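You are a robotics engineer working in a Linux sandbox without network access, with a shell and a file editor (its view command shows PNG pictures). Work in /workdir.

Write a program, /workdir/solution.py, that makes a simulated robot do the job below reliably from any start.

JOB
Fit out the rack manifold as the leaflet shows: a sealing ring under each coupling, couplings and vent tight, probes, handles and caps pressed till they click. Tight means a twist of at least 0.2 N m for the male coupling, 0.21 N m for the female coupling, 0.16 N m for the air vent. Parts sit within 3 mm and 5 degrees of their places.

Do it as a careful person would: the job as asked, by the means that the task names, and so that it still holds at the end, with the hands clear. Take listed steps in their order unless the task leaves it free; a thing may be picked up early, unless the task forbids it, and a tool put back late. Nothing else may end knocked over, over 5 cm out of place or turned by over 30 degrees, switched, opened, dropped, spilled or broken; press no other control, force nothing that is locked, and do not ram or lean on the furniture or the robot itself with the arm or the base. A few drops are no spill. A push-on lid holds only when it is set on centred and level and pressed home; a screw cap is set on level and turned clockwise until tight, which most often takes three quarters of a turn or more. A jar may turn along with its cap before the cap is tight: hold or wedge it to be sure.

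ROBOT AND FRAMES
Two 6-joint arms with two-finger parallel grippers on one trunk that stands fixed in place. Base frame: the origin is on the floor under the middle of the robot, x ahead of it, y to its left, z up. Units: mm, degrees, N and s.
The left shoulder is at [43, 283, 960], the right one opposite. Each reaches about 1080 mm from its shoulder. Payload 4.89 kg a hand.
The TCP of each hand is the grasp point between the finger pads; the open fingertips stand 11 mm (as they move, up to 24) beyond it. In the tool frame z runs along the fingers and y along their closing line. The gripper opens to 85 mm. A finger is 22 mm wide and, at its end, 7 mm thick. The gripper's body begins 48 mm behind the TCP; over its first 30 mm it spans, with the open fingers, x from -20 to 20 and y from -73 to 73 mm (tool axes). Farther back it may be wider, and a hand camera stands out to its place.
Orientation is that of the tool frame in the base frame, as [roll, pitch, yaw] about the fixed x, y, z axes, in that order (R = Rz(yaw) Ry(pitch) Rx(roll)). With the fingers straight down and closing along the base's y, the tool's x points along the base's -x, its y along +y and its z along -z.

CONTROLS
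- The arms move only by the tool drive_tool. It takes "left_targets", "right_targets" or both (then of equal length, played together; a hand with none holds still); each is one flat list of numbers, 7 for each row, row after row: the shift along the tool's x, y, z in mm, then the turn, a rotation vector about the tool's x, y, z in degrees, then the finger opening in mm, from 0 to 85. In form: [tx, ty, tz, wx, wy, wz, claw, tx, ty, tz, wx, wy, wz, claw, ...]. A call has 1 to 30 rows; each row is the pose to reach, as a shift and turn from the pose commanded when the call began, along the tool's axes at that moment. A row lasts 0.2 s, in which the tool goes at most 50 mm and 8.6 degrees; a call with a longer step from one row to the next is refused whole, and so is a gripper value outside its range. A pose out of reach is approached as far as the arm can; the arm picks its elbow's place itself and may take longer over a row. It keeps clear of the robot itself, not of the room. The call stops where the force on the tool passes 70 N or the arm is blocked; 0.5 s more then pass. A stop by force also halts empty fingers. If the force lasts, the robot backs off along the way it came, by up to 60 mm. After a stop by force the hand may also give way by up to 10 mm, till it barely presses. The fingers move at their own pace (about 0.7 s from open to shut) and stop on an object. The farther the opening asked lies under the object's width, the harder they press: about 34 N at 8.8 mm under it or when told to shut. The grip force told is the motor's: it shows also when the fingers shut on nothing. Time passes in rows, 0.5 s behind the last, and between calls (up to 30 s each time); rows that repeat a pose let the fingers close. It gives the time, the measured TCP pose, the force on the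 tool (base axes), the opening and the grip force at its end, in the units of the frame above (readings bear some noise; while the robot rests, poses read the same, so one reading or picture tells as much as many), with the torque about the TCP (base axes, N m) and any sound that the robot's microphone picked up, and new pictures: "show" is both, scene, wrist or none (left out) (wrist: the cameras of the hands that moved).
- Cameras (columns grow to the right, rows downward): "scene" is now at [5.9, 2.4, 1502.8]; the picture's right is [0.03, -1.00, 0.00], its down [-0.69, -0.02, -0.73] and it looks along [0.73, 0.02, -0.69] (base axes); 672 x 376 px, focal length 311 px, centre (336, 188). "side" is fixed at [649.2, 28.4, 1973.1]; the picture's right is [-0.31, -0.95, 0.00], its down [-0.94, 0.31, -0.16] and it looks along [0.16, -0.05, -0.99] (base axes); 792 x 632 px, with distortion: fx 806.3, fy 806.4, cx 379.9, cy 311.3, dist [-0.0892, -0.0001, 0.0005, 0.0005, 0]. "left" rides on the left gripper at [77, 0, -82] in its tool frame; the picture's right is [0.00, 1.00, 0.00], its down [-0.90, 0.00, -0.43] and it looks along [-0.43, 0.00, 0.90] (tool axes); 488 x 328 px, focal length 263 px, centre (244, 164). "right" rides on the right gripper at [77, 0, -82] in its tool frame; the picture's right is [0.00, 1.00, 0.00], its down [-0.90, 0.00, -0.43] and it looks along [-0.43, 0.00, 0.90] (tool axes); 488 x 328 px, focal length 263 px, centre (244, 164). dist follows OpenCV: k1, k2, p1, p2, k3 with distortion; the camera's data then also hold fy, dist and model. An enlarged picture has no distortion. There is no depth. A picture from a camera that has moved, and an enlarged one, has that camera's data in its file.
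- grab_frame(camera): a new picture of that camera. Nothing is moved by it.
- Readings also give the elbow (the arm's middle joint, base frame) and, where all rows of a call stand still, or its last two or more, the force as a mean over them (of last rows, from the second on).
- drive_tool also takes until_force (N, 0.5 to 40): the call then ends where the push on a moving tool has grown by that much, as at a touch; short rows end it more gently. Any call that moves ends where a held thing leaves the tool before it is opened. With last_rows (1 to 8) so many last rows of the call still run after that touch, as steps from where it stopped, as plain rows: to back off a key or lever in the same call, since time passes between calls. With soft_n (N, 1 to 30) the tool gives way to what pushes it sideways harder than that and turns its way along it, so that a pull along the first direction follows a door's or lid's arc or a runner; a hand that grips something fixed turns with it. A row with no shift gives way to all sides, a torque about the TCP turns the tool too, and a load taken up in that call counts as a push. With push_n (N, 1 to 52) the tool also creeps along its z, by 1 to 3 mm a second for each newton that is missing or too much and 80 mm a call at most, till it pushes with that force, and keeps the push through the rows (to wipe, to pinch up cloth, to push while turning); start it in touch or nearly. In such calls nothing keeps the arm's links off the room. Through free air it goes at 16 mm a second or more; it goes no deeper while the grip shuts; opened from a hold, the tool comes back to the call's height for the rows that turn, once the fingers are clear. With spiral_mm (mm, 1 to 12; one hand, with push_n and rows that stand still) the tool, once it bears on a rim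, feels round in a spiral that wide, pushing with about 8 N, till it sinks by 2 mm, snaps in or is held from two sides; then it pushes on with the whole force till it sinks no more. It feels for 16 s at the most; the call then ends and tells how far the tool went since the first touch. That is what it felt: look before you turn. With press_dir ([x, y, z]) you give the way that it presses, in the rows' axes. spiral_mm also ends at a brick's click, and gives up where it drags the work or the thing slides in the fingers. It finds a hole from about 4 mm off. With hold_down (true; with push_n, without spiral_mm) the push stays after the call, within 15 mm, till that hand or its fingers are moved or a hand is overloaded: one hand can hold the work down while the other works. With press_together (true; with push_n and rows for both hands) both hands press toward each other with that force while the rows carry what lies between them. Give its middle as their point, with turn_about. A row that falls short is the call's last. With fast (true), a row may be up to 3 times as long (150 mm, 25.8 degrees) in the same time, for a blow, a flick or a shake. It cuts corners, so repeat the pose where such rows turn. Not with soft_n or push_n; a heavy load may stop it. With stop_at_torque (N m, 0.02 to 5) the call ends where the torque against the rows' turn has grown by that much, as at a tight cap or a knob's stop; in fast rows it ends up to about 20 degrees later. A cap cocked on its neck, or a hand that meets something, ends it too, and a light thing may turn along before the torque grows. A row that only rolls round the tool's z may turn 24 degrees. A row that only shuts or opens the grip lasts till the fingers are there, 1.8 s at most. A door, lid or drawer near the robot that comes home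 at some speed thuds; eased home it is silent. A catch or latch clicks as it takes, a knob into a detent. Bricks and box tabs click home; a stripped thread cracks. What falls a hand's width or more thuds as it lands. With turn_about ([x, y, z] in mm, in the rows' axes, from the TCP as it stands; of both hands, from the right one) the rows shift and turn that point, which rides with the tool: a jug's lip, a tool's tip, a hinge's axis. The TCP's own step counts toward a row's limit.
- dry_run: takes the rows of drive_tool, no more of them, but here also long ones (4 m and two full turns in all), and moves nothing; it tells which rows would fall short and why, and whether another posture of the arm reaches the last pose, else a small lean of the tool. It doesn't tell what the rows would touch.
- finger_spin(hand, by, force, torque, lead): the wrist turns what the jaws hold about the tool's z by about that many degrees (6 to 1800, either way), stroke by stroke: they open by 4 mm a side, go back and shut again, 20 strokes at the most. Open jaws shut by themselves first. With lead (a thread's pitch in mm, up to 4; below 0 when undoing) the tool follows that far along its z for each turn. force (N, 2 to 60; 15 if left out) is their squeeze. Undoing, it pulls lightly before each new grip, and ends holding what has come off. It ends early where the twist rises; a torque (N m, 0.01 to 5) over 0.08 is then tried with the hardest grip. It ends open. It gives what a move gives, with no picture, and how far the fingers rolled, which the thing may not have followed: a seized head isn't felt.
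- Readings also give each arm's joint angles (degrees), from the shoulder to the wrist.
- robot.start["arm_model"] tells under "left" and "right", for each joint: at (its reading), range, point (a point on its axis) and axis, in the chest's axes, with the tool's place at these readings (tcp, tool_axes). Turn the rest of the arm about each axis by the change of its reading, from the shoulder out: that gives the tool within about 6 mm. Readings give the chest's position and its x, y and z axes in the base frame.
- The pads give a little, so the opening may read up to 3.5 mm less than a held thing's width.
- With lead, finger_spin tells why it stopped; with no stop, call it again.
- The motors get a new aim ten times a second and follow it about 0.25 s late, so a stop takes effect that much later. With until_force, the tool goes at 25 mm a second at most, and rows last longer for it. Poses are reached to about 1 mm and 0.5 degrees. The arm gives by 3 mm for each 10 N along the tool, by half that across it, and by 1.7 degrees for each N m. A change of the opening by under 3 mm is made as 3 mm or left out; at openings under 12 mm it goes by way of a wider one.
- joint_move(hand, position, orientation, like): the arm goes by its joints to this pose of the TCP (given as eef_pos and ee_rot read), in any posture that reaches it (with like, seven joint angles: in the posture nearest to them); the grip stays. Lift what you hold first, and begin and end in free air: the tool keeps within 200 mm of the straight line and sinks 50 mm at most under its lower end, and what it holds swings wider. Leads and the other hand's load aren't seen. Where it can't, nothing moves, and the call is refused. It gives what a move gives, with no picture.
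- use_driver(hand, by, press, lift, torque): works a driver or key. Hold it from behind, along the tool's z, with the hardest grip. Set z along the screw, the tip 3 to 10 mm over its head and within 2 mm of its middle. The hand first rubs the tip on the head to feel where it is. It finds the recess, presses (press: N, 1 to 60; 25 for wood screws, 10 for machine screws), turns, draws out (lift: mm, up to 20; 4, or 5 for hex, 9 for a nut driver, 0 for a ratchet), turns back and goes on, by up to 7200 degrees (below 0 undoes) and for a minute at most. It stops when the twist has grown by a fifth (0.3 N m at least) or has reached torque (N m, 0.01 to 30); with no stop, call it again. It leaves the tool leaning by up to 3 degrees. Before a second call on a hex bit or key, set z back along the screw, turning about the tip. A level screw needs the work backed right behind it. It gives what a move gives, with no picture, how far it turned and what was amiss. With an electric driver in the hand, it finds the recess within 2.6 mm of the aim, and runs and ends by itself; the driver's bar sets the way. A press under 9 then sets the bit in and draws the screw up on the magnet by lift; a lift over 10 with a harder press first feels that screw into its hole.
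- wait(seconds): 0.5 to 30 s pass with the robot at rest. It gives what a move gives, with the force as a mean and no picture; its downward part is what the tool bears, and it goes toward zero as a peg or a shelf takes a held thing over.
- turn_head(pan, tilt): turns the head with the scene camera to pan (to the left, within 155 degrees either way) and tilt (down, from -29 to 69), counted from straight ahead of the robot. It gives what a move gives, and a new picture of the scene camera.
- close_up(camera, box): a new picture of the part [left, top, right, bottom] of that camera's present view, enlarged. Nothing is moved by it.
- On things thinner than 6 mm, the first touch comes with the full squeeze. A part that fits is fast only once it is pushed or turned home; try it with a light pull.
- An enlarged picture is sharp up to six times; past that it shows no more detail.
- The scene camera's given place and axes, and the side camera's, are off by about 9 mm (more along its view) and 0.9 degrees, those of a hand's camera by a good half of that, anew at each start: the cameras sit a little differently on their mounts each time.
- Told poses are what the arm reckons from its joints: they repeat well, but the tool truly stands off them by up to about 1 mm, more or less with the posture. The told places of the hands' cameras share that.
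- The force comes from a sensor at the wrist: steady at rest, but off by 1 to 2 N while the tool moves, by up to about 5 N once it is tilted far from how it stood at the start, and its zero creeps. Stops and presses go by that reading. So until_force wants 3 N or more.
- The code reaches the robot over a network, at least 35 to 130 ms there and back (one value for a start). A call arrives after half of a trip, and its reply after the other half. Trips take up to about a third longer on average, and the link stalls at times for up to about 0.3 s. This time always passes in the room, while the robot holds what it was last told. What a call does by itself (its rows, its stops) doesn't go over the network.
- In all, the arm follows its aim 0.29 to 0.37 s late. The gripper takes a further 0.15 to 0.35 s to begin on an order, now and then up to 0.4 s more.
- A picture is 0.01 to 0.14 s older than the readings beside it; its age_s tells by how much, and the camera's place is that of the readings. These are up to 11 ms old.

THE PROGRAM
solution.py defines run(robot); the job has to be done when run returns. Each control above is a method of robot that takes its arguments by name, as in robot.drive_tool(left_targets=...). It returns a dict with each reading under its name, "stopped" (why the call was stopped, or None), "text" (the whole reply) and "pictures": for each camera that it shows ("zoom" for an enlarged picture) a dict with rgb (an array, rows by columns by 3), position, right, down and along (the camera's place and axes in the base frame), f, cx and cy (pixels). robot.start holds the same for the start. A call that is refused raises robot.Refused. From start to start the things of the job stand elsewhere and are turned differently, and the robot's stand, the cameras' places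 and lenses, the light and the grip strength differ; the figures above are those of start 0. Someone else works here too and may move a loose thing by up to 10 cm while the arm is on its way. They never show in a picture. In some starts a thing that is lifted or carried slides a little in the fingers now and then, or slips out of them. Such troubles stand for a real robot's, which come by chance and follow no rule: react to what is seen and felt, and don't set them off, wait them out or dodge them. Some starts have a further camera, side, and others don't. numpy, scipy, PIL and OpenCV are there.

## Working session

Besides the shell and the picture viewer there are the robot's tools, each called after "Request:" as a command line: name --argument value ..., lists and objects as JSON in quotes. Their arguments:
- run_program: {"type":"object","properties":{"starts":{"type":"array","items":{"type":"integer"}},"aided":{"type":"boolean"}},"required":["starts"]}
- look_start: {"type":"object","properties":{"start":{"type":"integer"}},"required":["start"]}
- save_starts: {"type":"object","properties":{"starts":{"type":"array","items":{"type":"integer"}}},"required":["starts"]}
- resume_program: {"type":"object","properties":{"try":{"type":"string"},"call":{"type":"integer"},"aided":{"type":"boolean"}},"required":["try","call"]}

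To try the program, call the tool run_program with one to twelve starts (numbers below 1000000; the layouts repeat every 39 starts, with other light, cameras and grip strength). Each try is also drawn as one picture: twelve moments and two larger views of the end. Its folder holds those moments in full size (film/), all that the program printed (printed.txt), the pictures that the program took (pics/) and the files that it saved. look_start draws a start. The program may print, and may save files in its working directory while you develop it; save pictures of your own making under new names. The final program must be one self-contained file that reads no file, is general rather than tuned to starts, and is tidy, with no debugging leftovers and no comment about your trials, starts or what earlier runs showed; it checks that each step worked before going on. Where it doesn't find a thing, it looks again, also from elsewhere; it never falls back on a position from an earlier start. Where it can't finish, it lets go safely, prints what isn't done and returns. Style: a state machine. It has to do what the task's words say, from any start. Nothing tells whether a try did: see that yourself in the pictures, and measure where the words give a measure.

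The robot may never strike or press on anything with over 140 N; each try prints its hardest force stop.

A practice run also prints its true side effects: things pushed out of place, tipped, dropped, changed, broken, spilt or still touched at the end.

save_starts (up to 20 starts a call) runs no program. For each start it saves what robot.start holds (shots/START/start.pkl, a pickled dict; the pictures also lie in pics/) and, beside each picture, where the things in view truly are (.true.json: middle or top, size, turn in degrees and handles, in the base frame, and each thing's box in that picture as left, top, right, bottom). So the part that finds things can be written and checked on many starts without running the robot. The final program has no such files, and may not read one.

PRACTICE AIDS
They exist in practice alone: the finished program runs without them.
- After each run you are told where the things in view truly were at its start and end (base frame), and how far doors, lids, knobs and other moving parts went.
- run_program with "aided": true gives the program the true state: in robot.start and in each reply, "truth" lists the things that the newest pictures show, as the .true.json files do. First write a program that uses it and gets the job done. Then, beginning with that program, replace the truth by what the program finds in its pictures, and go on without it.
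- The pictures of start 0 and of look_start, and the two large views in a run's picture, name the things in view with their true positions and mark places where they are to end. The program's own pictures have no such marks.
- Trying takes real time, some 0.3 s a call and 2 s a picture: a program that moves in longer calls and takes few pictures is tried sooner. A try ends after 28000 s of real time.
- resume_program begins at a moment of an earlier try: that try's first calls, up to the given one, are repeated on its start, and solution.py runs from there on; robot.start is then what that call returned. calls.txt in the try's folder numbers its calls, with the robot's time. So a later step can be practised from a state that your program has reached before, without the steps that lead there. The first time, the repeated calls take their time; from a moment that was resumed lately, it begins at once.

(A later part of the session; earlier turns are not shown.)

```bash
cd /workdir && cat src/d_shapes.py src/e_fitting.py
```

```text
# ---------------------------------------------------------------------------
# Shapes. A part's z runs from the end that goes down to the end that stays up.
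# ---------------------------------------------------------------------------

class Piece:
    """A convex lump of one paint. For clearance it counts as its bounding box or cylinder."""

    def __init__(self, paint, corners, is_round=False):
        self.paint, self.corners, self.is_round = paint, np.asarray(corners, float), is_round
        low, high = self.corners.min(0), self.corners.max(0)
        self.middle, self.half = (low + high) / 2, (high - low) / 2
        if is_round:
            self.half[:2] = self.half[:2].max()


def circle(radius, z, x=0.0, y=0.0, count=32):
    a = np.arange(count) * 2 * np.pi / count + np.pi / 2
    return np.stack([x + radius * np.cos(a), y + radius * np.sin(a), np.full(count, z)], 1)


def barrel(paint, diameter, low, high, x=0.0, y=0.0, bevel=0.0):
    r = diameter / 2
    levels = [(r, low + bevel), (r, high - bevel)] + ([(r - bevel, low), (r - bevel, high)] if bevel else [])
    return Piece(paint, np.vstack([circle(radius, z, x, y) for radius, z in levels]), True)


def nut(paint, across, low, high, x=0.0, y=0.0):
    return Piece(paint, np.vstack([circle(across / math.sqrt(3), z, x, y, 6) for z in (low, high)]), True)


def block(paint, xs, ys, zs):
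    return Piece(paint, [(x, y, z) for x in xs for y in ys for z in zs])


def prism(paint, axis, ends, outline):
    return Piece(paint, [np.insert(np.array(corner, float), axis, end) for corner in outline for end in ends])


class Shape:
    def __init__(self, *pieces):
        self.pieces = pieces
        self.middles = np.array([p.middle for p in pieces], np.float32)
        self.halves = np.array([p.half for p in pieces], np.float32)
        self.rounds = np.array([p.is_round for p in pieces])
        self.corners = np.vstack([p.corners for p in pieces])
        self.low, self.high = self.corners.min(0), self.corners.max(0)
        self.middle = (self.low + self.high) / 2
        self.radius = norm(self.corners - self.middle).max()
        self.skins = {}

    def gaps(self, points):
        """The signed distance of each point from each piece."""
        q = np.abs(np.asarray(points, np.float32)[..., None, :] - self.middles)
        x = np.where(self.rounds, np.hypot(q[..., 0], q[..., 1]), q[..., 0]) - self.halves[:, 0]
        y = np.where(self.rounds, np.float32(-1e3), q[..., 1] - self.halves[:, 1])
        z = q[..., 2] - self.halves[:, 2]
        deepest = np.maximum(np.maximum(x, y), z)
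        return np.where(deepest < 0, deepest, np.sqrt(x.clip(0) ** 2 + y.clip(0) ** 2 + z.clip(0) ** 2))

    def skin(self, spacing):
        """Points all over the surface, about this far apart."""
        if spacing not in self.skins:
            found = []
            for piece in self.pieces:
                for a, b, c in piece.corners[ConvexHull(piece.corners).simplices]:
                    n = math.ceil(2 * max(norm(b - a), norm(c - a), norm(c - b)) / spacing)
                    i, j = np.nonzero(np.add.outer(np.arange(n + 1), np.arange(n + 1)) <= n)
                    found.append(a + np.outer(i / n, b - a) + np.outer(j / n, c - a))
            points = np.vstack(found)
            points = points[np.argsort(-norm(points - self.middle))]
            points = points[np.unique(np.floor(points / spacing), axis=0, return_index=True)[1]]
            self.skins[spacing] = np.vstack([points] + [p.corners for p in self.pieces if len(p.corners) < 30])
        return self.skins[spacing]


class Thing:
    """A shape in the room; its pose is None while its whereabouts are unknown."""

    def __init__(self, name, shape, at=None):
        self.name, self.shape, self.pose = name, shape, at

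    @property
    def middle(self):
        return apply(self.pose, self.shape.middle)

    def gaps(self, points):
        return self.shape.gaps(apply(inverse(self.pose), points))


def male_coupling(colour):
    return Shape(barrel("steel", 16.4, 0, 11, bevel=0.8), nut(colour, 24, 11, 25), barrel(colour, 22, 25, 37),
                 barrel("steel", 12, 37, 57, bevel=0.8))


def female_coupling(colour):
    return Shape(barrel("steel", 20.6, 0, 11, bevel=0.8), nut(colour, 28, 11, 25), barrel(colour, 28.6, 25, 48, bevel=0.8),
                 barrel("steel", 24.6, 48, 61, bevel=0.8))


def air_vent(colour):
    return Shape(barrel(colour, 12.6, 0, 10), nut(colour, 20, 10, 18), barrel(colour, 32, 18, 56, bevel=2.5),
                 barrel("black", 10, 56, 63.5))


def probe(colour):
    return Shape(barrel("steel", 6, 0, 19), barrel(colour, 18, 19, 45.5, bevel=0.8), barrel("steel", 12, 45.5, 55))


def valve_handle(colour):
    wing = np.array([(10, 2.2), (22.2, 8.8), (25, 12.8), (25, 21), (22.5, 23.2), (10, 17.8)])
    crown = [(side * y, z) for y, z in ((6.7, 12.4), (6.7, 18.2), (5, 20)) for side in (-1, 1)]
    return Shape(block(colour, (-11.3, 11.3), (-7.5, 7.5), (0, 12.4)), prism(colour, 0, (-10.5, 10.5), crown),
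                 *(prism(colour, 1, (-3.7, 3.7), wing * (side, 1)) for side in (-1, 1)))


def dust_cap(diameter, height):
    return lambda colour: Shape(barrel(colour, diameter, 0, height, bevel=0.5))


def sealing_ring(outer, inner):
    return lambda colour: Shape(barrel(colour, outer, 0, 2.8), barrel("hole", inner, -0.01, 2.81))


BAR_Y = {"red": 42.0, "blue": -42.0}
BAR_TOP = 53.0
VALVE_X, MALE_X, FEMALE_X, WELL_X, VENT_X = -104.0, -26.7, 38.2, 88.1, 142.9


def manifold_shape():
    pieces = [block("black", xs, (-82, 82), (0, 17)) for xs in ((-104, -75), (113.5, 143))]
    for colour, y in BAR_Y.items():
        def section(half, grown=0.0):
            a, b = half + grown, half - 3 + grown
            return [(y + p * s, 35 + q * t) for p, q in ((a, b), (b, a)) for s in (-1, 1) for t in (-1, 1)]
        pieces += [prism("steel", 0, (-132, 166), section(18)), prism("steel", 0, (-167, -132), section(16)),
                   prism(colour, 0, (-73.2, -55), section(18, 0.2)), block(colour, (-25, 75), (y - 18.2, y - 18), (24, 46)),
                   nut("brass", 21, BAR_TOP, 59, VALVE_X, y),
                   block("brass", (VALVE_X - 4.5, VALVE_X + 4.5), (y - 2.5, y + 2.5), (59, 71)),
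                   barrel("steel", 30.9, BAR_TOP, 66.6, MALE_X, y), barrel("steel", 35.3, BAR_TOP, 66.6, FEMALE_X, y),
                   barrel("steel", 16, BAR_TOP, 74, WELL_X, y), barrel("steel", 24.1, BAR_TOP, 64, VENT_X, y)]
    return Shape(*pieces)


def manifold_marks():
    """The coloured bands and the valves, by which the manifold is recognised."""
    return Shape(*(piece for colour, y in BAR_Y.items() for piece in (
        block(colour, (-73.2, -55), (y - 18, y + 18), (BAR_TOP - 4, BAR_TOP)), nut("brass", 21, BAR_TOP, 59, VALVE_X, y))))


VALVE = Shape(nut("brass", 21, BAR_TOP, 59), block("brass", (-4.5, 4.5), (-2.5, 2.5), (59, 71)))


def tray_shape(length, width, *posts):
    return Shape(block("black", (-length / 2, length / 2), (-width / 2, width / 2), (0, 10)),
                 *(barrel("black", diameter, 10, top, x, y) for diameter, top, x, y in posts))


RING_TRAY = tray_shape(191, 170, *((d, 20, x, y) for x in (-62, 0) for d, y in ((25, 0), (20, -55))),
                       (16, 30, 62, 0), (16, 30, 62, -55))
SOCKET_TRAY = tray_shape(190, 178, *((d, 20, x, y) for x in (-62, 0) for d, y in ((28.5, 0), (24, 60))), (22, 20, 62, -61))
CARTON = Shape(block("tan", (-59, 59), (-79, 79), (0, 63)))
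LEAFLET = Shape(*(block("print", (15 * k, 15 * k + 60), (-210, 210), (0, 26 * k + 26)) for k in range(10)))


def finger_tip(opening):
    """How far the fingertips stand beyond the TCP."""
    return math.sqrt(57 ** 2 - (opening / 2 - 5.5) ** 2) - 32.7


@functools.lru_cache(None)
def finger_shape(opening):
    tip, w = finger_tip(opening), opening / 2
    pieces = []
    for side in ((1, 1), (-1, 1)):
        backing = np.array([(w + 7, tip - 6.5), (w + 13.5, tip - 13), (w + 13.5, tip - 44), (w + 7, tip - 44)])
        pieces += [block("hand", (-11, 11), (side[0] * w, side[0] * (w + 7)), (tip - 37.5, tip)),
                   prism("hand", 0, (-7, 7), backing * side)]
    return Shape(*pieces)


@functools.lru_cache(None)
def link_shape(opening):
    """The levers that carry the fingers."""
    tip, w = finger_tip(opening), opening / 2
    y, z = np.interp(opening, (0, 30, 85), (56, 61, 62)), np.interp(opening, (0, 30, 85), (-64, -71, -88))
    outer = np.array([(w + 7, tip - 40), (w + 28, tip - 44), (w + 32, tip - 50), (y + 7, z), (y, z - 8), (30, -95)])
    inner = np.array([(w + 2, tip - 39), (w + 12, tip - 37), (20, -80), (7, -80)])
    return Shape(*(prism("hand", 0, (-half, half), outline * side)
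                   for side in ((1, 1), (-1, 1)) for half, outline in ((13.5, outer), (19.5, inner))))


@functools.lru_cache(None)
def hand_shape():
    """The gripper's body with the camera."""
    return Shape(block("hand", (-20, 20), (-18, 18), (-100, -48)), barrel("hand", 78, -190, -98),
                 block("hand", (-53, 38), (-17, 17), (-122, -82)), block("hand", (64, 99), (-14, 14), (-117, -80)),
                 block("hand", (30, 80), (-8, 8), (-140, -100)))


# ---------------------------------------------------------------------------
# Fitting shapes to pictures
# ---------------------------------------------------------------------------

def hull_of(view, points):
    """The outline of a convex lump in a picture: its pixels and the indices of the points."""
    pixels = view.project(points).clip(-2e4, 2e4)
    order = cv2.convexHull(pixels.astype(np.float32), returnPoints=False)[:, 0]
    return pixels[order], order


def fill(image, pixels, value):
    cv2.fillConvexPoly(image, np.round(pixels * 16).astype(np.int32), value, shift=4)


def cover(view, lumps, margin):
    """The pixels that these convex lumps cover, widened by a margin in pixels."""
    mask = np.zeros(view.rgb.shape[:2], np.uint8)
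    for points in lumps:
        if (apply(inverse(view.pose), points)[:, 2] > 5).any():
            fill(mask, hull_of(view, points)[0], 1)
    return cv2.distanceTransform(1 - mask, cv2.DIST_L2, 3) <= margin


def lookup(image, pixels, outside=0):
    p = np.round(pixels).astype(int)
    within = ((p >= 0) & (p < image.shape[1::-1])).all(-1)
    p = p * within[..., None]
    return np.where(within, image[p[..., 1], p[..., 0]], outside)


def hidden_from(view, point, things):
    """The pixels in which other things stand between the camera and the point's surroundings."""
    line = point + np.outer(np.geomspace(2, 0.85 * norm(view.eye - point), 24), unit(view.eye - point))
    lumps = []
    for thing in list(things) + view.gripper:
        gaps = thing.gaps(line)
        ahead = gaps.min(0) < np.minimum(gaps[0] - 0.7, 70)
        lumps += [apply(thing.pose, piece.corners) for piece, near in zip(thing.shape.pieces, ahead) if near]
    return cover(view, lumps, 1.5 + 0.8 * view.scale(point))


@dataclass
class Border:
    """Points of a shape that lie on the border of one paint in one picture."""
    view: View
    paint: str
    points: np.ndarray
    pixels: np.ndarray
    normals: np.ndarray


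def draw(shape, T, view, spacing):
    """The picture of a shape as the numbers of its pieces, and the borders of its paints."""
    eye = apply(inverse(T), view.eye)
    labels = np.zeros(view.rgb.shape[:2], np.uint8)
    hulls = [hull_of(view, apply(T, piece.corners)) for piece in shape.pieces]
    distance = np.maximum(abs(eye[2] - shape.middles[:, 2]) - shape.halves[:, 2], 0) + 1e-3 * norm(eye - shape.middles)
    paints = np.array([""] + [piece.paint for piece in shape.pieces])
    for k in sorted(range(len(hulls)), key=lambda k: (paints[k + 1] == "hole", -distance[k])):
        fill(labels, hulls[k][0], k + 1)
    step = max(spacing * view.scale(apply(T, shape.middle)), 2.0)
    borders = []
    for k, (piece, (pixels, order)) in enumerate(zip(shape.pieces, hulls)):
        sides = np.roll(pixels, -1, 0) - pixels
        ends = np.cumsum(norm(sides))
        if piece.paint == "hole" or ends[-1] < 4:
            continue
        at = np.linspace(0, ends[-1], int(np.clip(ends[-1] / step, 6, 200)), endpoint=False)
        i = np.searchsorted(ends, at, side="right")
        corners = piece.corners[order]
        left = ((ends[i] - at) / norm(sides[i]))[:, None]
        points = corners[i] * left + np.roll(corners, -1, 0)[i] * (1 - left)
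        p, n = view.project(apply(T, points)), unit(sides[i][:, ::-1] * (1, -1))
        inner, outer = lookup(labels, p - 1.6 * n, k + 1), lookup(labels, p + 1.6 * n)
        seen = (inner == k + 1) & (paints[outer] != piece.paint) & ((outer == 0) | (piece.paint != "steel"))
        borders.append(Border(view, piece.paint, points[seen], p[seen], n[seen]))
    return labels, [b for b in borders if len(b.points)]


@dataclass
class Match:
    """Border points, where the picture has them, and how much each counts."""
    view: View
    points: np.ndarray
    pixels: np.ndarray
    normals: np.ndarray
    weights: np.ndarray

    def misses(self, T):
        """How far each point lies off its edge, in mm."""
        placed = apply(T, self.points)
        return ((self.view.project(placed) - self.pixels) * self.normals).sum(1) / self.view.scale(placed[0])


def match(border, T, reach, hidden=None):
    """Looks for a border's edge within so many mm; None where all of it is out of sight."""
    view = border.view
    seen = view.shows(apply(T, border.points), 3)
    if hidden is not None:
        seen &= ~lookup(hidden, border.pixels, True)
    if not seen.any():
        return None
    pixels, normals = border.pixels[seen], border.normals[seen]
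    scale = view.scale(apply(T, border.points[0]))
    offsets, strength = find_edges(view.edges(border.paint), pixels, normals, max(reach * scale, 1.5))
    weights = ((strength - 0.1) / 0.25).clip(0, 1) * min(scale / 2, 1) * (0.35 if border.paint == "steel" else 1)
    return Match(view, border.points[seen], pixels + normals * offsets[:, None], normals, weights)


def adjust(misses, start, slack, weights, noise):
    """Robust least squares from the start; slack is the expected size of each parameter."""
    x, slack = np.array(start, float), np.asarray(slack, float)
    r = misses(x)
    J = np.stack([(misses(x + 0.01 * e) - r) / 0.01 for e in np.eye(len(x))], 1)
    for _ in range(4):
        left = r + J @ (x - start)
        w = weights / (noise ** 2 + left ** 2) / 6
        x = x - np.linalg.solve((J.T * w) @ J + np.diag(slack ** -2), (J.T * w) @ left + x / slack ** 2)
    return x


def refine(shape, T, sights, slack, reaches=(4, 3, 2, 1.5, 1, 1), axes=np.eye(3)):
    """Moves a pose onto the edges. Sights are pairs of a view and its hidden pixels; slack is along the axes."""
    pivot = pose(apply(T, shape.middle), axes)
    rest = inverse(pivot) @ T
    moved = lambda x: pivot @ twist(x) @ rest
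    x = np.zeros(6)
    for reach in reaches:
        at = moved(x)
        matches = [match(border, at, reach, hidden) for view, hidden in sights
                   for border in draw(shape, at, view, shape.radius / 14)[1]]
        matches = [m for m in matches if m]
        if not matches:
            break

        def misses(x):
            at = moved(x)
            return np.concatenate([m.misses(at) for m in matches])
        x = adjust(misses, x, slack, np.concatenate([m.weights for m in matches]), reach / 4)
    return moved(x)


def judge(shape, T, sights):
    """How well a pose explains the pictures, from 0 to 1, and the share of the shape that is in sight."""
    right = area = backed = length = in_sight = 0.0
    for view, hidden in sights:
        labels, borders = draw(shape, T, view, shape.radius / 14)
        scale = view.scale(apply(T, shape.middle))
        whole = view.shows(apply(T, shape.corners)).mean()
        in_sight = max(in_sight, whole * (~hidden)[labels > 0].mean() if labels.any() else 0.0)
        for k, piece in enumerate(shape.pieces):
            values = view.contrasts.get(piece.paint, labels)[(labels == k + 1) & ~hidden]
            if piece.paint != "hole":
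                weight = (0.5 if piece.paint in ("steel", "black") else 1.0) / scale ** 2
                right, area = right + weight * (values > 0.4).sum(), area + weight * len(values)
        for m in filter(None, (match(border, T, 2.0, hidden) for border in borders)):
            on_edge = np.exp(-(m.misses(T) / (0.7 + 0.8 / scale)) ** 2)
            worth = max(m.weights.max(), 0.2)
            backed, length = backed + (on_edge * m.weights).sum(), length + worth * len(on_edge)
    return (right / area * backed / length if area and length else 0.0), in_sight


def search(shape, starts, shifts, sights, keep):
    """The poses that fit best among these, each tried with all the shifts."""
    blurred, found = {}, []
    for T in starts:
        score, count = np.zeros(len(shifts)), np.zeros(len(shifts))
        middle = apply(T, shape.middle)
        for k, (view, hidden) in enumerate(sights):
            scale = view.scale(middle)
            moves = (view.project(middle + shifts) - view.project(middle))[:, None]
            for border in draw(shape, T, view, shape.radius / 7)[1]:
                if (k, border.paint) not in blurred:
                    image = cv2.GaussianBlur(view.share(border.paint), (0, 0), max(shape.radius / 35 * scale, 0.5))
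                    blurred[k, border.paint] = np.where(hidden, np.nan, image)
                image, step = blurred[k, border.paint], border.normals * scale * min(shape.radius / 12, 6)
                inner, outer = (lookup(image, border.pixels + moves + side * step, np.nan) for side in (-1, 1))
                gain = inner - outer + 0.3 * (inner - 1)
                weight = 0.6 if border.paint == "steel" else 1.0
                score, count = score + weight * np.nansum(gain, 1), count + weight * (0.7 * np.isfinite(gain) + 0.3).sum(1)
        best = np.argmax(score / np.maximum(count, 1))
        found.append((score[best] / max(count[best], 1), shifted(T, shifts[best])))
    return sorted(found, key=lambda f: -f[0])[:keep]


FLAT = (10, 10, 0.01, 0.01, 0.01, 5)


def level_shifts(reach, step):
    steps = np.arange(-reach, reach + 0.01, step)
    return np.array([(x, y, 0) for x in steps for y in steps])


def find_upright(shape, T, sights, reach, yaws=(0,)):
    """The pose on the same level near this one that fits best, and how good it is."""
    start = search(shape, [T @ flat_pose(0, 0, 0, yaw) for yaw in yaws], level_shifts(reach, 1.0), sights, 1)[0][1]
    T = refine(shape, start, sights, FLAT, (2, 1.5, 1, 1))
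    return T, judge(shape, T, sights)[0]


def find_rims(view, centre, rims, reach, hidden):
    """Where concentric rims (radius, height) lie near this centre, and the share of them that shows an edge."""
    scale, ray = view.scale(centre), unit(centre - view.eye)
    points = np.vstack([circle(radius, z, count=48) for radius, z in rims])
    tangents = unit(np.cross(EZ, points))
    normals = unit(view.project(centre + points + 0.1 * tangents) - view.project(centre + points))[:, ::-1] * (1, -1)
    light = np.log(cv2.GaussianBlur(view.colours.mean(2), (0, 0), max(0.14 * scale, 0.8)))
    slopes = [np.where(hidden, 0, cv2.Sobel(light, cv2.CV_32F, *way) * scale / 8) for way in ((1, 0), (0, 1))]
    steps = np.arange(-reach * scale, reach * scale + 1, max(0.3 * scale, 1.0))
    moves = np.stack(np.meshgrid(steps, steps), -1).reshape(-1, 1, 2)
    best = (-1.0, centre)
    for depth in np.arange(-1.5, 1.6, 0.75) * reach * (reach > 4):
        at = centre + ray * depth
        pixels = view.project(at + points)[::2] + moves
        slope = sum(lookup(s, pixels) * normals[::2, k] for k, s in enumerate(slopes))
        score = np.minimum(abs(slope), 0.15).mean(1)
        if score.max() > best[0]:
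            found = view.eye + view.rays(view.project(at) + moves[score.argmax(), 0]) * norm(at - view.eye)
            best = (score.max(), found)
    at, support = best[1], 0.0
    for near in (0.7, 0.5, 0.4):
        pixels = view.project(at + points)
        offsets, strength = find_edges(np.log(view.colours), pixels, normals, max(near * scale, 1.2))
        weights = ((strength - 0.04) / 0.12).clip(0, 1) * ~lookup(hidden, pixels, True)
        edge = Match(view, points, pixels + normals * offsets[:, None], normals, weights)
        at = at + adjust(lambda x: edge.misses(pose(at + x)), np.zeros(3), (3, 3, 3), weights, 0.15)
        support = (weights * (abs(edge.misses(pose(at))) < 0.1 + 0.7 / scale)).mean()
    return view.on_level(view.project(at), centre[2]), support
```

```bash
cd /workdir && cat src/f_parts.py src/g_world.py
```

```text
# ---------------------------------------------------------------------------
# The parts and their places on the manifold
# ---------------------------------------------------------------------------

@dataclass(frozen=True)
class Port:
    """A place on the manifold: its top in the manifold's frame, and the rims that show there."""
    x: float
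    y: float
    z: float
    rims: tuple = ()

    @property
    def top(self):
        return np.array([self.x, self.y, self.z])


MALE_PORTS = {c: Port(MALE_X, y, 66.4, ((13.8, 0), (15.45, 0), (9.6, -1.4))) for c, y in BAR_Y.items()}
FEMALE_PORTS = {c: Port(FEMALE_X, y, 66.4, ((16.0, 0), (17.67, 0), (11.7, -1.4))) for c, y in BAR_Y.items()}
WELLS = {c: Port(WELL_X, y, 74.0, ((4.64, 0), (8.03, 0))) for c, y in BAR_Y.items()}
VALVES = {c: Port(VALVE_X, y, 71.0) for c, y in BAR_Y.items()}
VENT_PORT = Port(VENT_X, BAR_Y["red"], 64.0, ((7.85, 0), (12.05, 0)))
RIMMED_PORTS = [*MALE_PORTS.values(), *FEMALE_PORTS.values(), *WELLS.values(), VENT_PORT]

ON_FOOT, ON_SIDE, ON_FLAT, ON_HEAD = np.eye(3), turn(EY, 90), turn(EX, 90), turn(EX, 180)


@dataclass(frozen=True, eq=False)
class Hold:
    """A patch by which two pads can take a part; on a round section it is a line, good from all sides."""
    width: float
    across: np.ndarray
    middle: tuple
    half: tuple
    cost: float = 0.0
    is_round: bool = False


def section(diameter, low, high, cost=0.0):
    return Hold(diameter, EY, (0, 0, (low + high) / 2), (0, 0, (high - low) / 2), cost, True)


def end_faces(length, radius):
    return Hold(length, EZ, (0, 0, length / 2), (radius, radius, 0), 3.0)


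@dataclass(frozen=True, eq=False)
class Kind:
    """Rests are the ways it may lie, each with the headings that look different.

    It is fitted by its first hold, taken from above with the fingertips at the height tips.
    """
    name: str
    build: object
    rests: tuple
    tips: float
    holds: tuple


ALL_ROUND, HALF_ROUND = range(0, 360, 15), range(0, 180, 15)
COUPLING_RESTS = (ON_SIDE, ALL_ROUND), (ON_FOOT, (0, 20, 40)), (ON_HEAD, (0, 20, 40))
CAP_RESTS = (ON_FOOT, (0,)), (ON_SIDE, HALF_ROUND)
HANDLE_RESTS = (ON_FLAT, ALL_ROUND), (ON_FOOT, HALF_ROUND), (ON_HEAD, HALF_ROUND)

SMALL_RING = Kind("small ring", sealing_ring(24.4, 17), ((ON_FOOT, (0,)),), -0.7, (section(24.4, 0, 2.8),))
LARGE_RING = Kind("large ring", sealing_ring(29, 21.3), ((ON_FOOT, (0,)),), -0.7, (section(29, 0, 2.8),))
MALE = Kind("male coupling", male_coupling, COUPLING_RESTS, 27.0,
            (section(22, 25, 37), section(12, 37, 56), section(16.4, 1, 11, 2), end_faces(57, 4)))
FEMALE = Kind("female coupling", female_coupling, COUPLING_RESTS, 28.0,
              (section(28.6, 26, 47), section(24.6, 48, 60, 1), section(20.6, 1, 11, 2), end_faces(61, 8)))
VENT = Kind("air vent", air_vent, COUPLING_RESTS, 30.0, (section(32, 20.5, 53.5), end_faces(63.5, 4)))
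PROBE = Kind("probe", probe, ((ON_SIDE, ALL_ROUND), (ON_FOOT, (0,))), 26.0,
             (section(18, 20, 45), section(12, 46, 55, 1), end_faces(55, 3)))
HANDLE = Kind("handle", valve_handle, HANDLE_RESTS, 3.0,
              (Hold(15, EY, (0, 0, 6.2), (11, 0, 6)), Hold(50, EX, (0, 0, 17), (0, 3.7, 4)),
               Hold(20, EZ, (0, 0, 10), (8, 5, 0), 2)))
SMALL_CAP = Kind("small cap", dust_cap(21, 20), CAP_RESTS, 6.0, (section(21, 0.5, 19.5), end_faces(20, 8)))
LARGE_CAP = Kind("large cap", dust_cap(32, 15), CAP_RESTS, 3.0, (section(32, 0.5, 14.5), end_faces(15, 12)))
RINGS, CAPS = (SMALL_RING, LARGE_RING), (SMALL_CAP, LARGE_CAP)
BORES = {SMALL_CAP: 6.5, LARGE_CAP: 12.5}


class Part(Thing):
    def __init__(self, kind, colour):
        super().__init__(f"{colour} {kind.name}", kind.build(colour))
        self.kind, self.colour = kind, colour
        self.quality = 0.0
        self.seat = self.last_seen = None

    def lose(self, place):
        self.pose, self.seat, self.quality, self.last_seen = None, None, 0.0, place

    def end_for_end(self):
        """The half turn that swaps its ends and leaves its coloured stretch in place."""
        heights = np.concatenate([piece.corners[:, 2] for piece in self.shape.pieces if piece.paint == self.colour])
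        return pose((0, 0, heights.min() + heights.max()), ON_HEAD)

    def resting(self, x, y, level):
        """The poses in which it may rest with its middle over this point."""
        for rest, headings in self.kind.rests:
            height = -((self.shape.corners - self.shape.middle) @ rest[2]).min()
            for yaw in headings:
                yield pose((x, y, level + height), turn(EZ, yaw) @ rest) @ pose(-self.shape.middle)


def make_parts():
    parts = [Part(kind, colour) for kind in (MALE, FEMALE, HANDLE, SMALL_CAP, LARGE_CAP) for colour in BAR_Y]
    pairs = (SMALL_RING, "green"), (LARGE_RING, "orange"), (PROBE, "white")
    return parts + [Part(VENT, "brass")] + [Part(kind, colour) for kind, colour in pairs * 2]


@dataclass(eq=False)
class Job:
    """One part to be fitted. Home and mouth are the heights of its foot when it is fitted and where it enters."""
    kind: Kind
    colour: str
    port: Port
    home: float
    mouth: float
    needs: object = None
    torque: float = 0.0
    pitch: float = 0.0
    part: Part = None
    done: bool = False
    setbacks: int = 0
    moves: int = 0
    searches: int = 0

    @property
    def seat(self):
        return pose((self.port.x, self.port.y, self.home))

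    def __str__(self):
        return f"{self.colour} {self.kind.name} on the {'return' if self.port.y > 0 else 'supply'} bar"


def make_jobs():
    """The steps in the leaflet's order; threads get one and a half times the twist that counts as tight."""
    small = {c: Job(SMALL_RING, "green", MALE_PORTS[c], 65.0, 66.4) for c in BAR_Y}
    large = {c: Job(LARGE_RING, "orange", FEMALE_PORTS[c], 65.0, 66.4) for c in BAR_Y}
    male = {c: Job(MALE, c, MALE_PORTS[c], 56.5, 65.0, small[c], 1.5 * 0.2, 1.4) for c in BAR_Y}
    female = {c: Job(FEMALE, c, FEMALE_PORTS[c], 56.5, 65.0, large[c], 1.5 * 0.21, 1.8) for c in BAR_Y}
    return [*small.values(), *large.values(), *male.values(), *female.values(),
            Job(VENT, "brass", VENT_PORT, 54.0, 64.0, None, 1.5 * 0.16, 1.4),
            *(Job(PROBE, "white", WELLS[c], 54.2, 74.0) for c in BAR_Y),
            *(Job(HANDLE, c, VALVES[c], 59.2, 71.0) for c in BAR_Y),
            *(Job(SMALL_CAP, c, MALE_PORTS[c], 98.1, 113.5, male[c]) for c in BAR_Y),
            *(Job(LARGE_CAP, c, FEMALE_PORTS[c], 106.0, 117.5, female[c]) for c in BAR_Y)]


# ---------------------------------------------------------------------------
# What is known of the table and the things on it
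# ---------------------------------------------------------------------------

DEBUG = False


class World:
    AREA = np.array([(400.0, -720.0), (1160.0, 720.0)])
    MISTAKEN_FOR = {"red": ("red",), "blue": ("blue",), "brass": ("brass", "orange", "tan"),
                    "orange": ("orange", "brass", "tan", "red"), "green": ("green", "brass"),
                    "white": ("white", "steel", "tan", "print", "hand")}

    def __init__(self):
        self.level = 740.0
        self.manifold = Thing("manifold", manifold_shape())
        self.fixtures, self.reserved = [], []
        self.table = ConvexHull(list(itertools.product(*self.AREA.T))).equations
        self.parts = make_parts()

    def known(self, *without):
        return [t for t in [self.manifold] + self.fixtures + self.parts if t.pose is not None and t not in without]

    def loose(self):
        return [part for part in self.parts if part.seat is None]

    def place(self, port):
        return apply(self.manifold.pose, port.top)

    def move_manifold(self, T):
        self.manifold.pose = T
        for part in self.parts:
            if part.seat is not None:
                part.pose = T @ part.seat

    def gaps(self, points, things, limit=25.0):
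        """The distance of each point from these things, up to the limit."""
        flat = np.reshape(points, (-1, 3))
        gaps = np.full(len(flat), limit)
        low, high = flat.min(0), flat.max(0)
        for thing in things:
            if norm(thing.middle - thing.middle.clip(low, high)) < thing.shape.radius + limit:
                local = apply(inverse(thing.pose), flat)
                near = ((local > thing.shape.low - limit) & (local < thing.shape.high + limit)).all(1)
                gaps[near] = np.minimum(gaps[near], thing.shape.gaps(local[near]).min(-1))
        return gaps.reshape(np.shape(points)[:-1])

    def clearance(self, points, things, limit=25.0):
        return np.minimum(self.gaps(points, things, limit), points[..., 2] - self.level)

    def on_table(self, points, margin):
        return (points[..., :2] @ self.table[:, :2].T + self.table[:, 2] < -margin).all(-1)

    def sights(self, views, point, *without):
        """The views that show this point best, one for each eye, each with its hidden pixels."""
        def worth(view):
            centred = 1 - (abs(view.project(point) / view.size * 2 - 1) ** 4).max()
            return view.scale(point) * centred
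        best = {tuple(np.round(v.eye / 20)): v for v in sorted((v for v in views if v.shows(point, 2)), key=worth)}
        return [(view, hidden_from(view, point, self.known(*without))) for view in sorted(best.values(), key=worth)[::-1][:3]]

    def settle(self, part, start, sights, thorough=False):
        """The part's best pose near this one, how good it is and how much of it is in sight."""
        lean = 2 if part.kind in RINGS else 18 if len(sights) > 1 else 6
        slack = (8, 8, 6 if len(sights) > 1 else 2, lean, lean, 25)
        pivot = pose(apply(start, part.shape.middle))
        tilts = [(0, 0)] + [(a, b) for a in (-22, 0, 22) for b in (-22, 0, 22) if thorough and (a or b)]
        results = []
        for a, b in tilts:
            T = pivot @ twist([0, 0, 2 * bool(a or b), a, b, 0]) @ inverse(pivot) @ start
            T = refine(part.shape, T, sights, slack)
            quality, seen = judge(part.shape, T, sights)
            sunk = -self.clearance(apply(T, part.shape.skin(5.0)), [self.manifold] + self.fixtures, 3.0).min()
            results.append((T, quality - 0.05 * max(sunk - 2.5, 0) - 0.01 * bool(a or b), seen))
        return max(results, key=lambda r: r[1])

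    def rested(self, part):
        """The pose near the part's own in which it rests flat on what is under it, or None."""
        up = part.pose[2, :3]
        ups = [EZ, -EZ] + ([EY, -EY] if part.kind is HANDLE else [] if part.kind in (MALE, FEMALE) else [unit(up * (1, 1, 0))])
        level = part.pose[:3, :3] @ max(ups, key=lambda way: way @ up)
        lean = angle_between(level, EZ)
        T = pose(part.middle, turn(np.cross(level, EZ), lean) @ part.pose[:3, :3]) @ pose(-part.shape.middle)
        points = apply(T, part.shape.corners)
        sole = points[points[:, 2] < points[:, 2].min() + 0.3]
        sole = (sole + sole.mean(0)) / 2
        drop = self.clearance(sole, [self.manifold] + self.fixtures, 6.0).min()
        return shifted(T, -drop * EZ) if lean < 14 and abs(drop) < 4 else None

    def tidy(self, part, views):
        """Lays a measured pose flat where the pictures allow that, and turns a cap the way its bore shows."""
        sights, T = self.sights(views, part.middle, part), self.rested(part)
        if T is not None:
            T = refine(part.shape, T, sights, FLAT, (2, 1.5, 1))
            alone = self.gaps(apply(T, part.shape.skin(4.0)), self.known(part)).min() > 2.5
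            quality = judge(part.shape, T, sights)[0]
            if DEBUG: log('  rest', part.name, apply(T, part.shape.middle) - part.middle, 'lean %.1f' % angle_between(T[2, :3], part.pose[2, :3]), 'q %.2f -> %.2f' % (part.quality, quality), alone)
            if alone or quality > part.quality - 0.07:
                part.pose, part.quality = T, quality
        if part.kind in CAPS and sights and is_reversed(part, sights):
            part.pose = part.pose @ part.end_for_end()

    def displaced(self, view):
        """The fixed things in whose place this view shows bare table."""
        hand = cover(view, [apply(t.pose, piece.corners) for t in view.gripper for piece in t.shape.pieces], 4)
        bare = (view.contrasts["table"] > 0.5) & (view.colours[..., 1] > 0.55) & ~hand
        for thing in [self.manifold] + [fixture for fixture in self.fixtures if fixture.name != "leaflet"]:
            tops = [piece for piece in thing.shape.pieces if piece.half[0] > 50 and piece.half[1] > 15]
            points = np.vstack([piece.middle + (piece.half - (8, 8, 0)) * (level_shifts(1, 0.2) + EZ) for piece in tops])
            share = lookup(bare, view.project(apply(thing.pose, points))).mean()
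            if DEBUG and share > 0.01: log('  bare', thing.name, '%.2f' % share)
            if share > 0.1:
                yield thing

    def confirm(self, views):
        """Measures the loose parts that two of these views should show; those that have gone become unknown."""
        for part in self.loose():
            sights = self.sights(views, part.middle, part) if part.pose is not None else []
            sights = [sight for sight in sights if judge(part.shape, part.pose, [sight])[1] > 0.6]
            if sights:
                T, quality, _ = self.settle(part, part.pose, sights)
                if quality < max(0.4, part.quality - 0.2):
                    if DEBUG: log('  gone', part.name, part.middle, 'q %.2f was %.2f' % (quality, part.quality))
                    part.lose(part.middle)
                elif len(sights) > 1:
                    part.pose, part.quality = T, quality
                    yield part

    def strays(self, view, colour):
        """The patches of a colour that no known thing accounts for, as (size in mm2, place, pixels)."""
        lumps = [apply(t.pose, p.corners) for t in self.known() + view.gripper for p in t.shape.pieces
                 if p.paint in self.MISTAKEN_FOR[colour]]
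        scale = view.scale(view.on_level(view.size / 2, self.level))
        mask = (view.contrasts[colour] > 0.6) & ~cover(view, lumps, 2 + 3 * scale)
        count, labels, stats, centres = cv2.connectedComponentsWithStats(mask.astype(np.uint8))
        found, tall = [], [fixture for fixture in self.fixtures if fixture.name != "tray"]
        for k in range(1, count):
            point = view.on_level(centres[k], self.level + 14)
            size = stats[k, cv2.CC_STAT_AREA] / view.scale(point) ** 2
            if 60 < size < 4000 and self.on_table(point, 0) and self.gaps(point, tall) > -2:
                found.append((size, point, np.argwhere(labels == k)[:, ::-1].astype(np.float32)))
        return found

    def levels_under(self, view, pixel):
        """The heights on which a part at this pixel may rest, from the lowest up."""
        heights = np.arange(self.level + 80, self.level, -1.0)
        points = np.array([view.on_level(pixel, z + 4) - 4 * EZ for z in heights])
        inside = self.gaps(points, [self.manifold] + self.fixtures) < 0.5
        top = heights[inside.argmax()] if inside.any() else self.level
        return sorted({self.level, top} | ({self.level + 10, self.level + 20} if 5 < top - self.level < 25 else set()))

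    def identify(self, views, view, pixels, parts):
        """The part and pose that best explain a patch, as (quality, part, pose)."""
        levels = self.levels_under(view, pixels.mean(0))
        centre = view.on_level(pixels.mean(0), levels[-1] + 6)
        outline = cv2.convexHull(pixels)
        reach = np.ptp(pixels, axis=0).max() / view.scale(centre) / 2 + 3
        shifts = level_shifts(reach, 2.2)
        margin = -2.5 * view.scale(centre)
        shifts = shifts[[cv2.pointPolygonTest(outline, tuple(p), True) > margin for p in view.project(centre + shifts)]]
        sights, results = self.sights(views, centre), []
        for part in parts if sights else []:
            starts = []
            for level in levels:
                for T in part.resting(0, 0, level):
                    middle = view.on_level(pixels.mean(0), apply(T, part.shape.middle)[2])
                    starts.append(shifted(T, middle * (1, 1, 0)))
            fits = [self.settle(part, start, sights) for score, start in search(part.shape, starts, shifts, sights[:2], 3)
                    if score > 0.12]
            if fits:
                if part.kind not in RINGS:
                    fits.append(self.settle(part, max(fits, key=lambda fit: fit[1])[0] @ part.end_for_end(), sights))
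                T, quality, seen = max(fits, key=lambda fit: fit[1])
                if 0.25 < quality < 0.7:
                    T, quality, seen = self.settle(part, T, sights, True)
                explained = (lookup(draw(part.shape, T, view, 9)[0], pixels) > 0).mean()
                results.append((quality * min(seen / 0.6, 1), explained, part, T))
        if DEBUG: log('  identify', centre, [(p.name, round(q, 2), round(e, 2)) for q, e, p, T in results])
        quality, _, part, T = max(results, key=lambda r: r[0] * (0.3 + r[1]), default=(0.0, 0.0, None, None))
        return quality, part, T

    def take_stock(self, views):
        """Brings the loose parts up to date with these close views."""
        settled = list(self.confirm(views))
        for colour in self.MISTAKEN_FOR:
            tried = []
            while open_parts := [p for p in self.loose() if p.colour == colour and p not in settled]:
                patches = [(size, point, view, pixels) for view in views for size, point, pixels in self.strays(view, colour)
                           if all(norm(point - p) > 14 for p in tried) and view.shows(point, 20 * view.scale(point))
                           and len(self.sights(views, point)) > 1]
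                if not patches:
                    break
                _, point, view, pixels = max(patches, key=lambda patch: patch[0])
                open_parts.sort(key=lambda p: 0.0 if p.pose is None else norm(p.middle - point), reverse=True)
                quality, part, T = self.identify(views, view, pixels, list({p.kind: p for p in open_parts}.values()))
                if part is not None and quality > (0.4 if part.pose is None else 0.55):
                    part.pose, part.quality = T, quality
                    settled.append(part)
                else:
                    tried.append(point)
        for part in settled:
            self.tidy(part, views)


def is_reversed(cap, sights):
    """Whether the end of the cap that shows best is open where it should be closed, or the other way round."""
    ends = [(side * cap.pose[:3, 2] @ unit(view.eye - cap.middle), side, view, hidden)
            for view, hidden in sights for side in (-1, 1)]
    facing, side, view, hidden = max(ends, key=lambda end: end[0])
    height, bore = cap.shape.high[2] * (side > 0), BORES[cap.kind]
    shades = []
    for radii in (bore * np.array([0.45, 0.65, 0.85]), [(bore + cap.shape.high[0]) / 2]):
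        pixels = view.project(apply(cap.pose, np.vstack([circle(radius, height) for radius in radii])))
        shades.append(sample(view.colours.max(2), pixels)[~lookup(hidden, pixels, True)])
    if facing < 0.3 or min(map(len, shades)) < 20:
        return False
    ratio = np.percentile(shades[0], 15) / np.percentile(shades[1], 40)
    if DEBUG: log('  cap end', cap.name, 'side', side, 'facing %.2f ratio %.2f' % (facing, ratio))
    return (ratio < 0.8) == (side > 0)
```

```bash
cd /workdir && cat src/h_arm.py
```

```text
# ---------------------------------------------------------------------------
# The robot's arms and cameras
# ---------------------------------------------------------------------------

class Setback(Exception):
    """A step did not work out; the state machine decides how to go on."""


class Upset(Setback):
    """A setback which shows that the table is not as it was surveyed."""


class Link:
    """Passes calls to the robot and keeps its newest readings."""

    def __init__(self, robot):
        self.robot = robot
        self.readings = dict(robot.start)
        self.sounds = []

    def call(self, control, **arguments):
        try:
            reply = getattr(self.robot, control)(**arguments)
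        except self.robot.Refused as refusal:
            raise Setback(f"{control} was refused: {refusal}") from None
        self.readings.update(reply)
        if reply.get("heard"):
            self.sounds.append(str(reply["heard"]))
            if DEBUG: log('  heard', reply["heard"])
        return reply


class Camera:
    def __init__(self, link, name):
        self.link, self.name = link, name
        self.mount = np.eye(4)
        self.whole = View(link.robot.start["pictures"][name])
        self.balance = colour_balance(self.whole.rgb)

    def told(self):
        return self.whole.told

    def develop(self, picture):
        return View(picture, self.mount, self.balance)

    def outlook(self, told=None):
        """The camera's whole field as it stands now, without taking a picture."""
        view = copy.copy(self.whole)
        view.told, view.mount = self.told() if told is None else told, self.mount
        return view

    def picture(self):
        return self.develop(self.link.call("grab_frame", camera=self.name)["pictures"][self.name])

    def close_up(self, point, height):
        """An enlarged picture that covers this many mm round the point."""
        view = self.outlook()
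        share = np.clip(height * view.scale(point) / view.size[1], 1 / 6, 1.0)
        if share > 0.9:
            return self.picture()
        half = view.size * share / 2
        centre = np.clip(view.project(point) + 0.5, half, view.size - half)
        box = np.clip(np.r_[centre - half, centre + half], 0, np.r_[view.size, view.size])
        reply = self.link.call("close_up", camera=self.name, box=box.tolist())
        return self.develop(reply["pictures"]["zoom"])


class HandCamera(Camera):
    def __init__(self, link, arm):
        super().__init__(link, arm.name)
        self.arm = arm
        self.in_tool = inverse(arm.pose) @ self.whole.told

    def told(self):
        return self.arm.pose @ self.in_tool

    def develop(self, picture):
        view, opening = super().develop(picture), round(min(self.arm.opening, 85))
        view.gripper = [Thing("hand", shape, self.arm.pose) for shape in (finger_shape(opening), link_shape(opening))]
        if self.arm.load:
            view.gripper.append(Thing("load", self.arm.load.shape, self.arm.pose @ self.arm.load.pose))
        return view


class Arm:
    ROW_MM, ROW_DEGREES, ROWS = 46.0, 8.2, 30

    def __init__(self, link, name, world):
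        self.link, self.name, self.world = link, name, world
        self.load, self.grip_width = None, 0.0
        self.sign = 1.0 if name == "left" else -1.0
        self.model = Kinematics(link.readings["arm_model"][name], np.array(link.readings["chest position"]))
        self.aim, self.claw = self.pose, min(self.opening, 85.0)
        self.camera = HandCamera(link, self)
        self.base = self.model.base * self.model.mirror

    def reading(self, what):
        return np.array(self.link.readings[f"{self.name}_{what}"], float)

    @property
    def pose(self):
        return pose(self.reading("eef_pos"), Rotation.from_euler("xyz", self.reading("ee_rot"), degrees=True).as_matrix())

    @property
    def opening(self):
        return float(self.reading("opening"))

    @property
    def force(self):
        return self.reading("ft_force")

    def act(self, control, **arguments):
        """A control that moves the hand by itself."""
        reply = self.link.call(control, hand=self.name, **arguments)
        self.aim, self.claw = self.pose, min(self.opening, 85.0)
        return reply

    def drive(self, poses, claw=None, **options):
        """Plays these poses as rows and returns the last reply; the first stop ends the move."""
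        self.claw = self.claw if claw is None else float(np.clip(claw, 0, 85))
        poses = list(poses)
        while True:
            rows = [untwist(inverse(self.aim) @ p) for p in poses[:self.ROWS]]
            count = next((k for k, row in enumerate(rows) if k and norm(row[3:]) > 150), len(rows))
            targets = np.c_[rows[:count], np.full(count, self.claw)].ravel().tolist()
            reply = self.link.call("drive_tool", **{f"{self.name}_targets": targets}, **options)
            self.aim, poses = poses[count - 1], poses[count:]
            miss, give = untwist(inverse(self.aim) @ self.pose), 0.35 * max(norm(self.force) - 4, 0)
            if reply["stopped"] or "push_n" in options:
                self.aim = self.pose
                return reply
            if norm(miss[:3]) > 1.5 + give or norm(miss[3:]) > 1 + give:
                self.aim = self.pose
                if norm(miss[:3]) > 5 + give or norm(miss[3:]) > 4 + give:
                    return dict(reply, stopped="it fell short of its goal")
            if not poses:
                return reply
            poses = self.rows_to(self.aim, poses[0]) + poses[1:]

    def play(self, rows, claw=None):
        """Rows through free air."""
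        stop = self.drive(rows, claw)["stopped"]
        if stop:
            raise (Upset if "force" in stop or "blocked" in stop else Setback)(f"the {self.name} arm was stopped: {stop}")

    def rows_to(self, start, goal, step=ROW_MM):
        change = untwist(inverse(start) @ goal)
        count = math.ceil(max(norm(change[:3]) / step, norm(change[3:]) / self.ROW_DEGREES, 1) - 0.01)
        return [start @ twist(change * k / count) for k in range(1, count + 1)]

    def rows_through(self, goals, step=ROW_MM):
        rows = [self.aim]
        for goal in goals:
            rows += self.rows_to(rows[-1], goal, step)
        return rows[1:]

    def glide(self, *goals, claw=None, step=ROW_MM):
        self.play(self.rows_through(goals, step), claw)

    def swing(self, start, goal):
        """Poses from start to goal with the joints moving evenly."""
        first, last = self.model.solve(start)[0], self.model.solve(goal)[0]
        change = untwist(inverse(start) @ goal)
        count = math.ceil(max(norm(change[:3]) / self.ROW_MM, norm(change[3:]) / self.ROW_DEGREES, 1))
        while True:
            rows = [self.model.forward(first + (last - first) * k / count) for k in range(count + 1)]
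            steps = np.array([untwist(inverse(a) @ b) for a, b in zip(rows, rows[1:])])
            excess = max(norm(steps[:, :3]).max() / self.ROW_MM, norm(steps[:, 3:]).max() / self.ROW_DEGREES)
            if excess <= 1:
                return rows[1:]
            count = max(count + 1, int(count * excess))

    def settle(self, goal):
        """Goes to the goal and works the arm's slack out as far as it can."""
        if norm(self.aim[:3, 3] - goal[:3, 3]) > 0.01:
            self.glide(goal)
        for _ in range(3):
            miss = untwist(inverse(self.pose) @ goal)
            if norm(miss[:3]) > 0.5 or norm(miss[3:]) > 0.5:
                self.play([self.aim @ twist(0.5 * miss)])

    def feel(self, goal, force, step=4.0):
        """Goes toward the goal until it touches something; tells whether it did."""
        start = self.aim
        stop = self.drive(self.rows_to(start, goal, step), until_force=force)["stopped"]
        if stop and "force" not in stop:
            raise Setback(f"the {self.name} arm was stopped: {stop}")
        if stop and "row's line" in stop:
            way = goal[:3, 3] - start[:3, 3]
            self.aim = blend(start, goal, (self.pose[:3, 3] - start[:3, 3]) @ way / (way @ way))
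        return bool(stop)

    def rise(self, height, step=25.0, claw=None):
        """Goes straight up, or up and inward where the arm's reach ends."""
        self.glide(self.within_reach(shifted(self.aim, height * EZ), 3), claw=claw, step=step)

    def within_reach(self, T, spare=15.0):
        """The pose drawn toward the arm's base until the arm reaches it."""
        poses = shifted(T, np.outer(np.arange(0, 300, 3.0), unit((self.base - T[:3, 3]) * (1, 1, 0))))
        return poses[self.model.reaches(poses, spare).argmax()]

    def set_claw(self, opening):
        self.drive([self.aim] * 2, opening)
        return self.opening

    def rest(self, seconds=0.5):
        return self.link.call("wait", seconds=seconds)

    def room(self, poses, opening, things, load=None, spacing=14.0, fingers=True, table=True):
        """The least distance of the arm, its hand and a load from the table and the things, for each pose."""
        shapes = [hand_shape(), link_shape(round(opening))] + [finger_shape(round(opening))] * fingers
        points = [shape.skin(spacing) for shape in shapes] + ([apply(load.pose, load.shape.skin(spacing / 2))] if load else [])
        placed = carried(poses, np.vstack(points))
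        joints = self.model.solve(poses)[2]
        along = np.array([(1, 0, 0, 0), (0, 1, 0, 0), (0, 0, 1, 0), (0, 0, 0.8, 0.2), (0, 0, 0.6, 0.4), (0, 0, 0.3, 0.7)])
        links = self.world.clearance(along @ joints, things, 95.0) - 68
        hand = (self.world.clearance if table else self.world.gaps)(placed, things)
        return np.minimum(hand.min(-1), links.min(-1))

    def lifted(self, T):
        """Poses within reach over this one, from the lowest up."""
        inward = unit((self.base - T[:3, 3]) * (1, 1, 0))
        for height in (0, 50, 100, 170, 260):
            options = [shifted(T, height * EZ + back * inward) for back in (0, 30, 70, 130) if back <= height]
            yield from itertools.islice((option for option in options if self.model.reaches(option, 4)), 1)

    def route(self, start, goal, opening):
        """Rows from start to goal that keep clear of everything, or None."""
        things = self.world.known()
        room = lambda rows: self.room(rows, opening, things, self.load, 22.0).min()
        ends = []
        for T in (start, goal):
            least = min(room([T]) - 1.5, 4.0)
            ends.append([top for top in self.lifted(T) if room(self.rows_to(T, top, 8.0)) > least] or [T])
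        for a, b in sorted(itertools.product(*ends), key=lambda ab: ab[0][2, 3] + ab[1][2, 3]):
            rows = self.swing(a, b)
            halves = [blend(p, q, 0.5) for p, q in zip([a] + rows, rows)]
            needed = 18.0 if len(rows) > 3 else min(18.0, room([a, b]) - 2)
            if self.model.reaches(np.array(rows), 2).all() and room(rows + halves) > needed:
                up = self.rows_to(start, a) + [a] if norm(a[:3, 3] - start[:3, 3]) > 1 else []
                down = [b] + self.rows_to(b, goal) if norm(b[:3, 3] - goal[:3, 3]) > 1 else []
                return up + rows + down
        return None

    def travel(self, goal, claw=None):
        """Goes to a free pose by a way that touches nothing."""
        opening = max(self.opening, claw or 0.0)
        rows = self.route(self.aim, goal, opening)
        if rows is None:
            home = fingers_down((520, 300 * self.sign, self.world.level + 300))
            legs = self.route(self.aim, home, opening), self.route(home, goal, opening)
            if None in legs:
                raise Setback(f"no free way for the {self.name} arm")
            rows = legs[0] + legs[1]
        self.play(rows + [goal], claw)

    def park(self):
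        goal = fingers_down((400, 600 * self.sign, self.world.level + 270))
        if norm(self.pose[:3, 3] - goal[:3, 3]) > 20:
            self.travel(goal, None if self.load else 85)

    def effort(self, poses, start=None):
        """Roughly the seconds that it takes to get to these poses."""
        start = self.aim if start is None else start
        turned = abs(self.model.solve(poses)[0] - self.model.solve(start)[0]).max(-1)
        return np.maximum(turned / 40, norm(np.asarray(poses)[..., :3, 3] - start[:3, 3]) / 230)

    def vantage(self, point, distance, apart_from=(), ignoring=()):
        """A pose from which the camera looks down at the point, well apart from the given eyes."""
        camera = self.camera.in_tool @ self.camera.mount
        out = unit((point - self.base) * (1, 1, 0))
        leans = [turn(np.cross(out, EZ), a) @ turn(out, b) for a, b in
                 ((0, 0), (-12, 0), (12, 0), (25, 0), (38, 0), (0, 18), (0, -18), (25, 18), (25, -18))]
        turns = np.array([lean @ frame(-EZ, heading(yaw)) for lean in leans for yaw in range(0, 360, 30)])
        aims = unit([(u, v, 1) for u in (-0.3, 0, 0.3) for v in (-0.25, -0.05)])
        rays = np.einsum("nij,aj->nai", turns @ camera[:3, :3], aims).reshape(-1, 3)
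        poses = np.tile(np.eye(4), (len(rays), 1, 1))
        poses[:, :3, :3] = np.repeat(turns, len(aims), 0)
        poses[:, :3, 3] = point - rays * distance - poses[:, :3, :3] @ camera[:3, 3]
        cost = (np.degrees(np.arccos(-rays[:, 2])) / 16) ** 2 + self.effort(poses)
        for eye in apart_from:
            cost += (np.maximum(32 - np.degrees(np.arccos((rays @ unit(point - eye)).clip(-1, 1))), 0) / 4) ** 2
        things = self.world.known(*ignoring)
        lines = point - rays[:, None] * np.arange(15, 130, 8.0)[:, None]
        cost += 0.5 * np.maximum(16 - self.world.gaps(lines, things).min(1), 0)
        for k in np.argsort(np.where(self.model.reaches(poses, 12), cost, np.inf))[:60]:
            if self.model.reaches(poses[k], 12) and self.room([poses[k]], 85, self.world.known(), self.load, 22.0) > 12:
                return poses[k]
        raise Setback(f"the {self.name} arm finds no place to look from")

    def look(self, point, distance, height, apart_from=(), ignoring=()):
        """Goes and takes a picture that covers this many mm round the point."""
        goal = self.vantage(point, distance, apart_from, ignoring)
        self.travel(goal, None if self.load else 85)
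        return self.camera.close_up(point, height)
```

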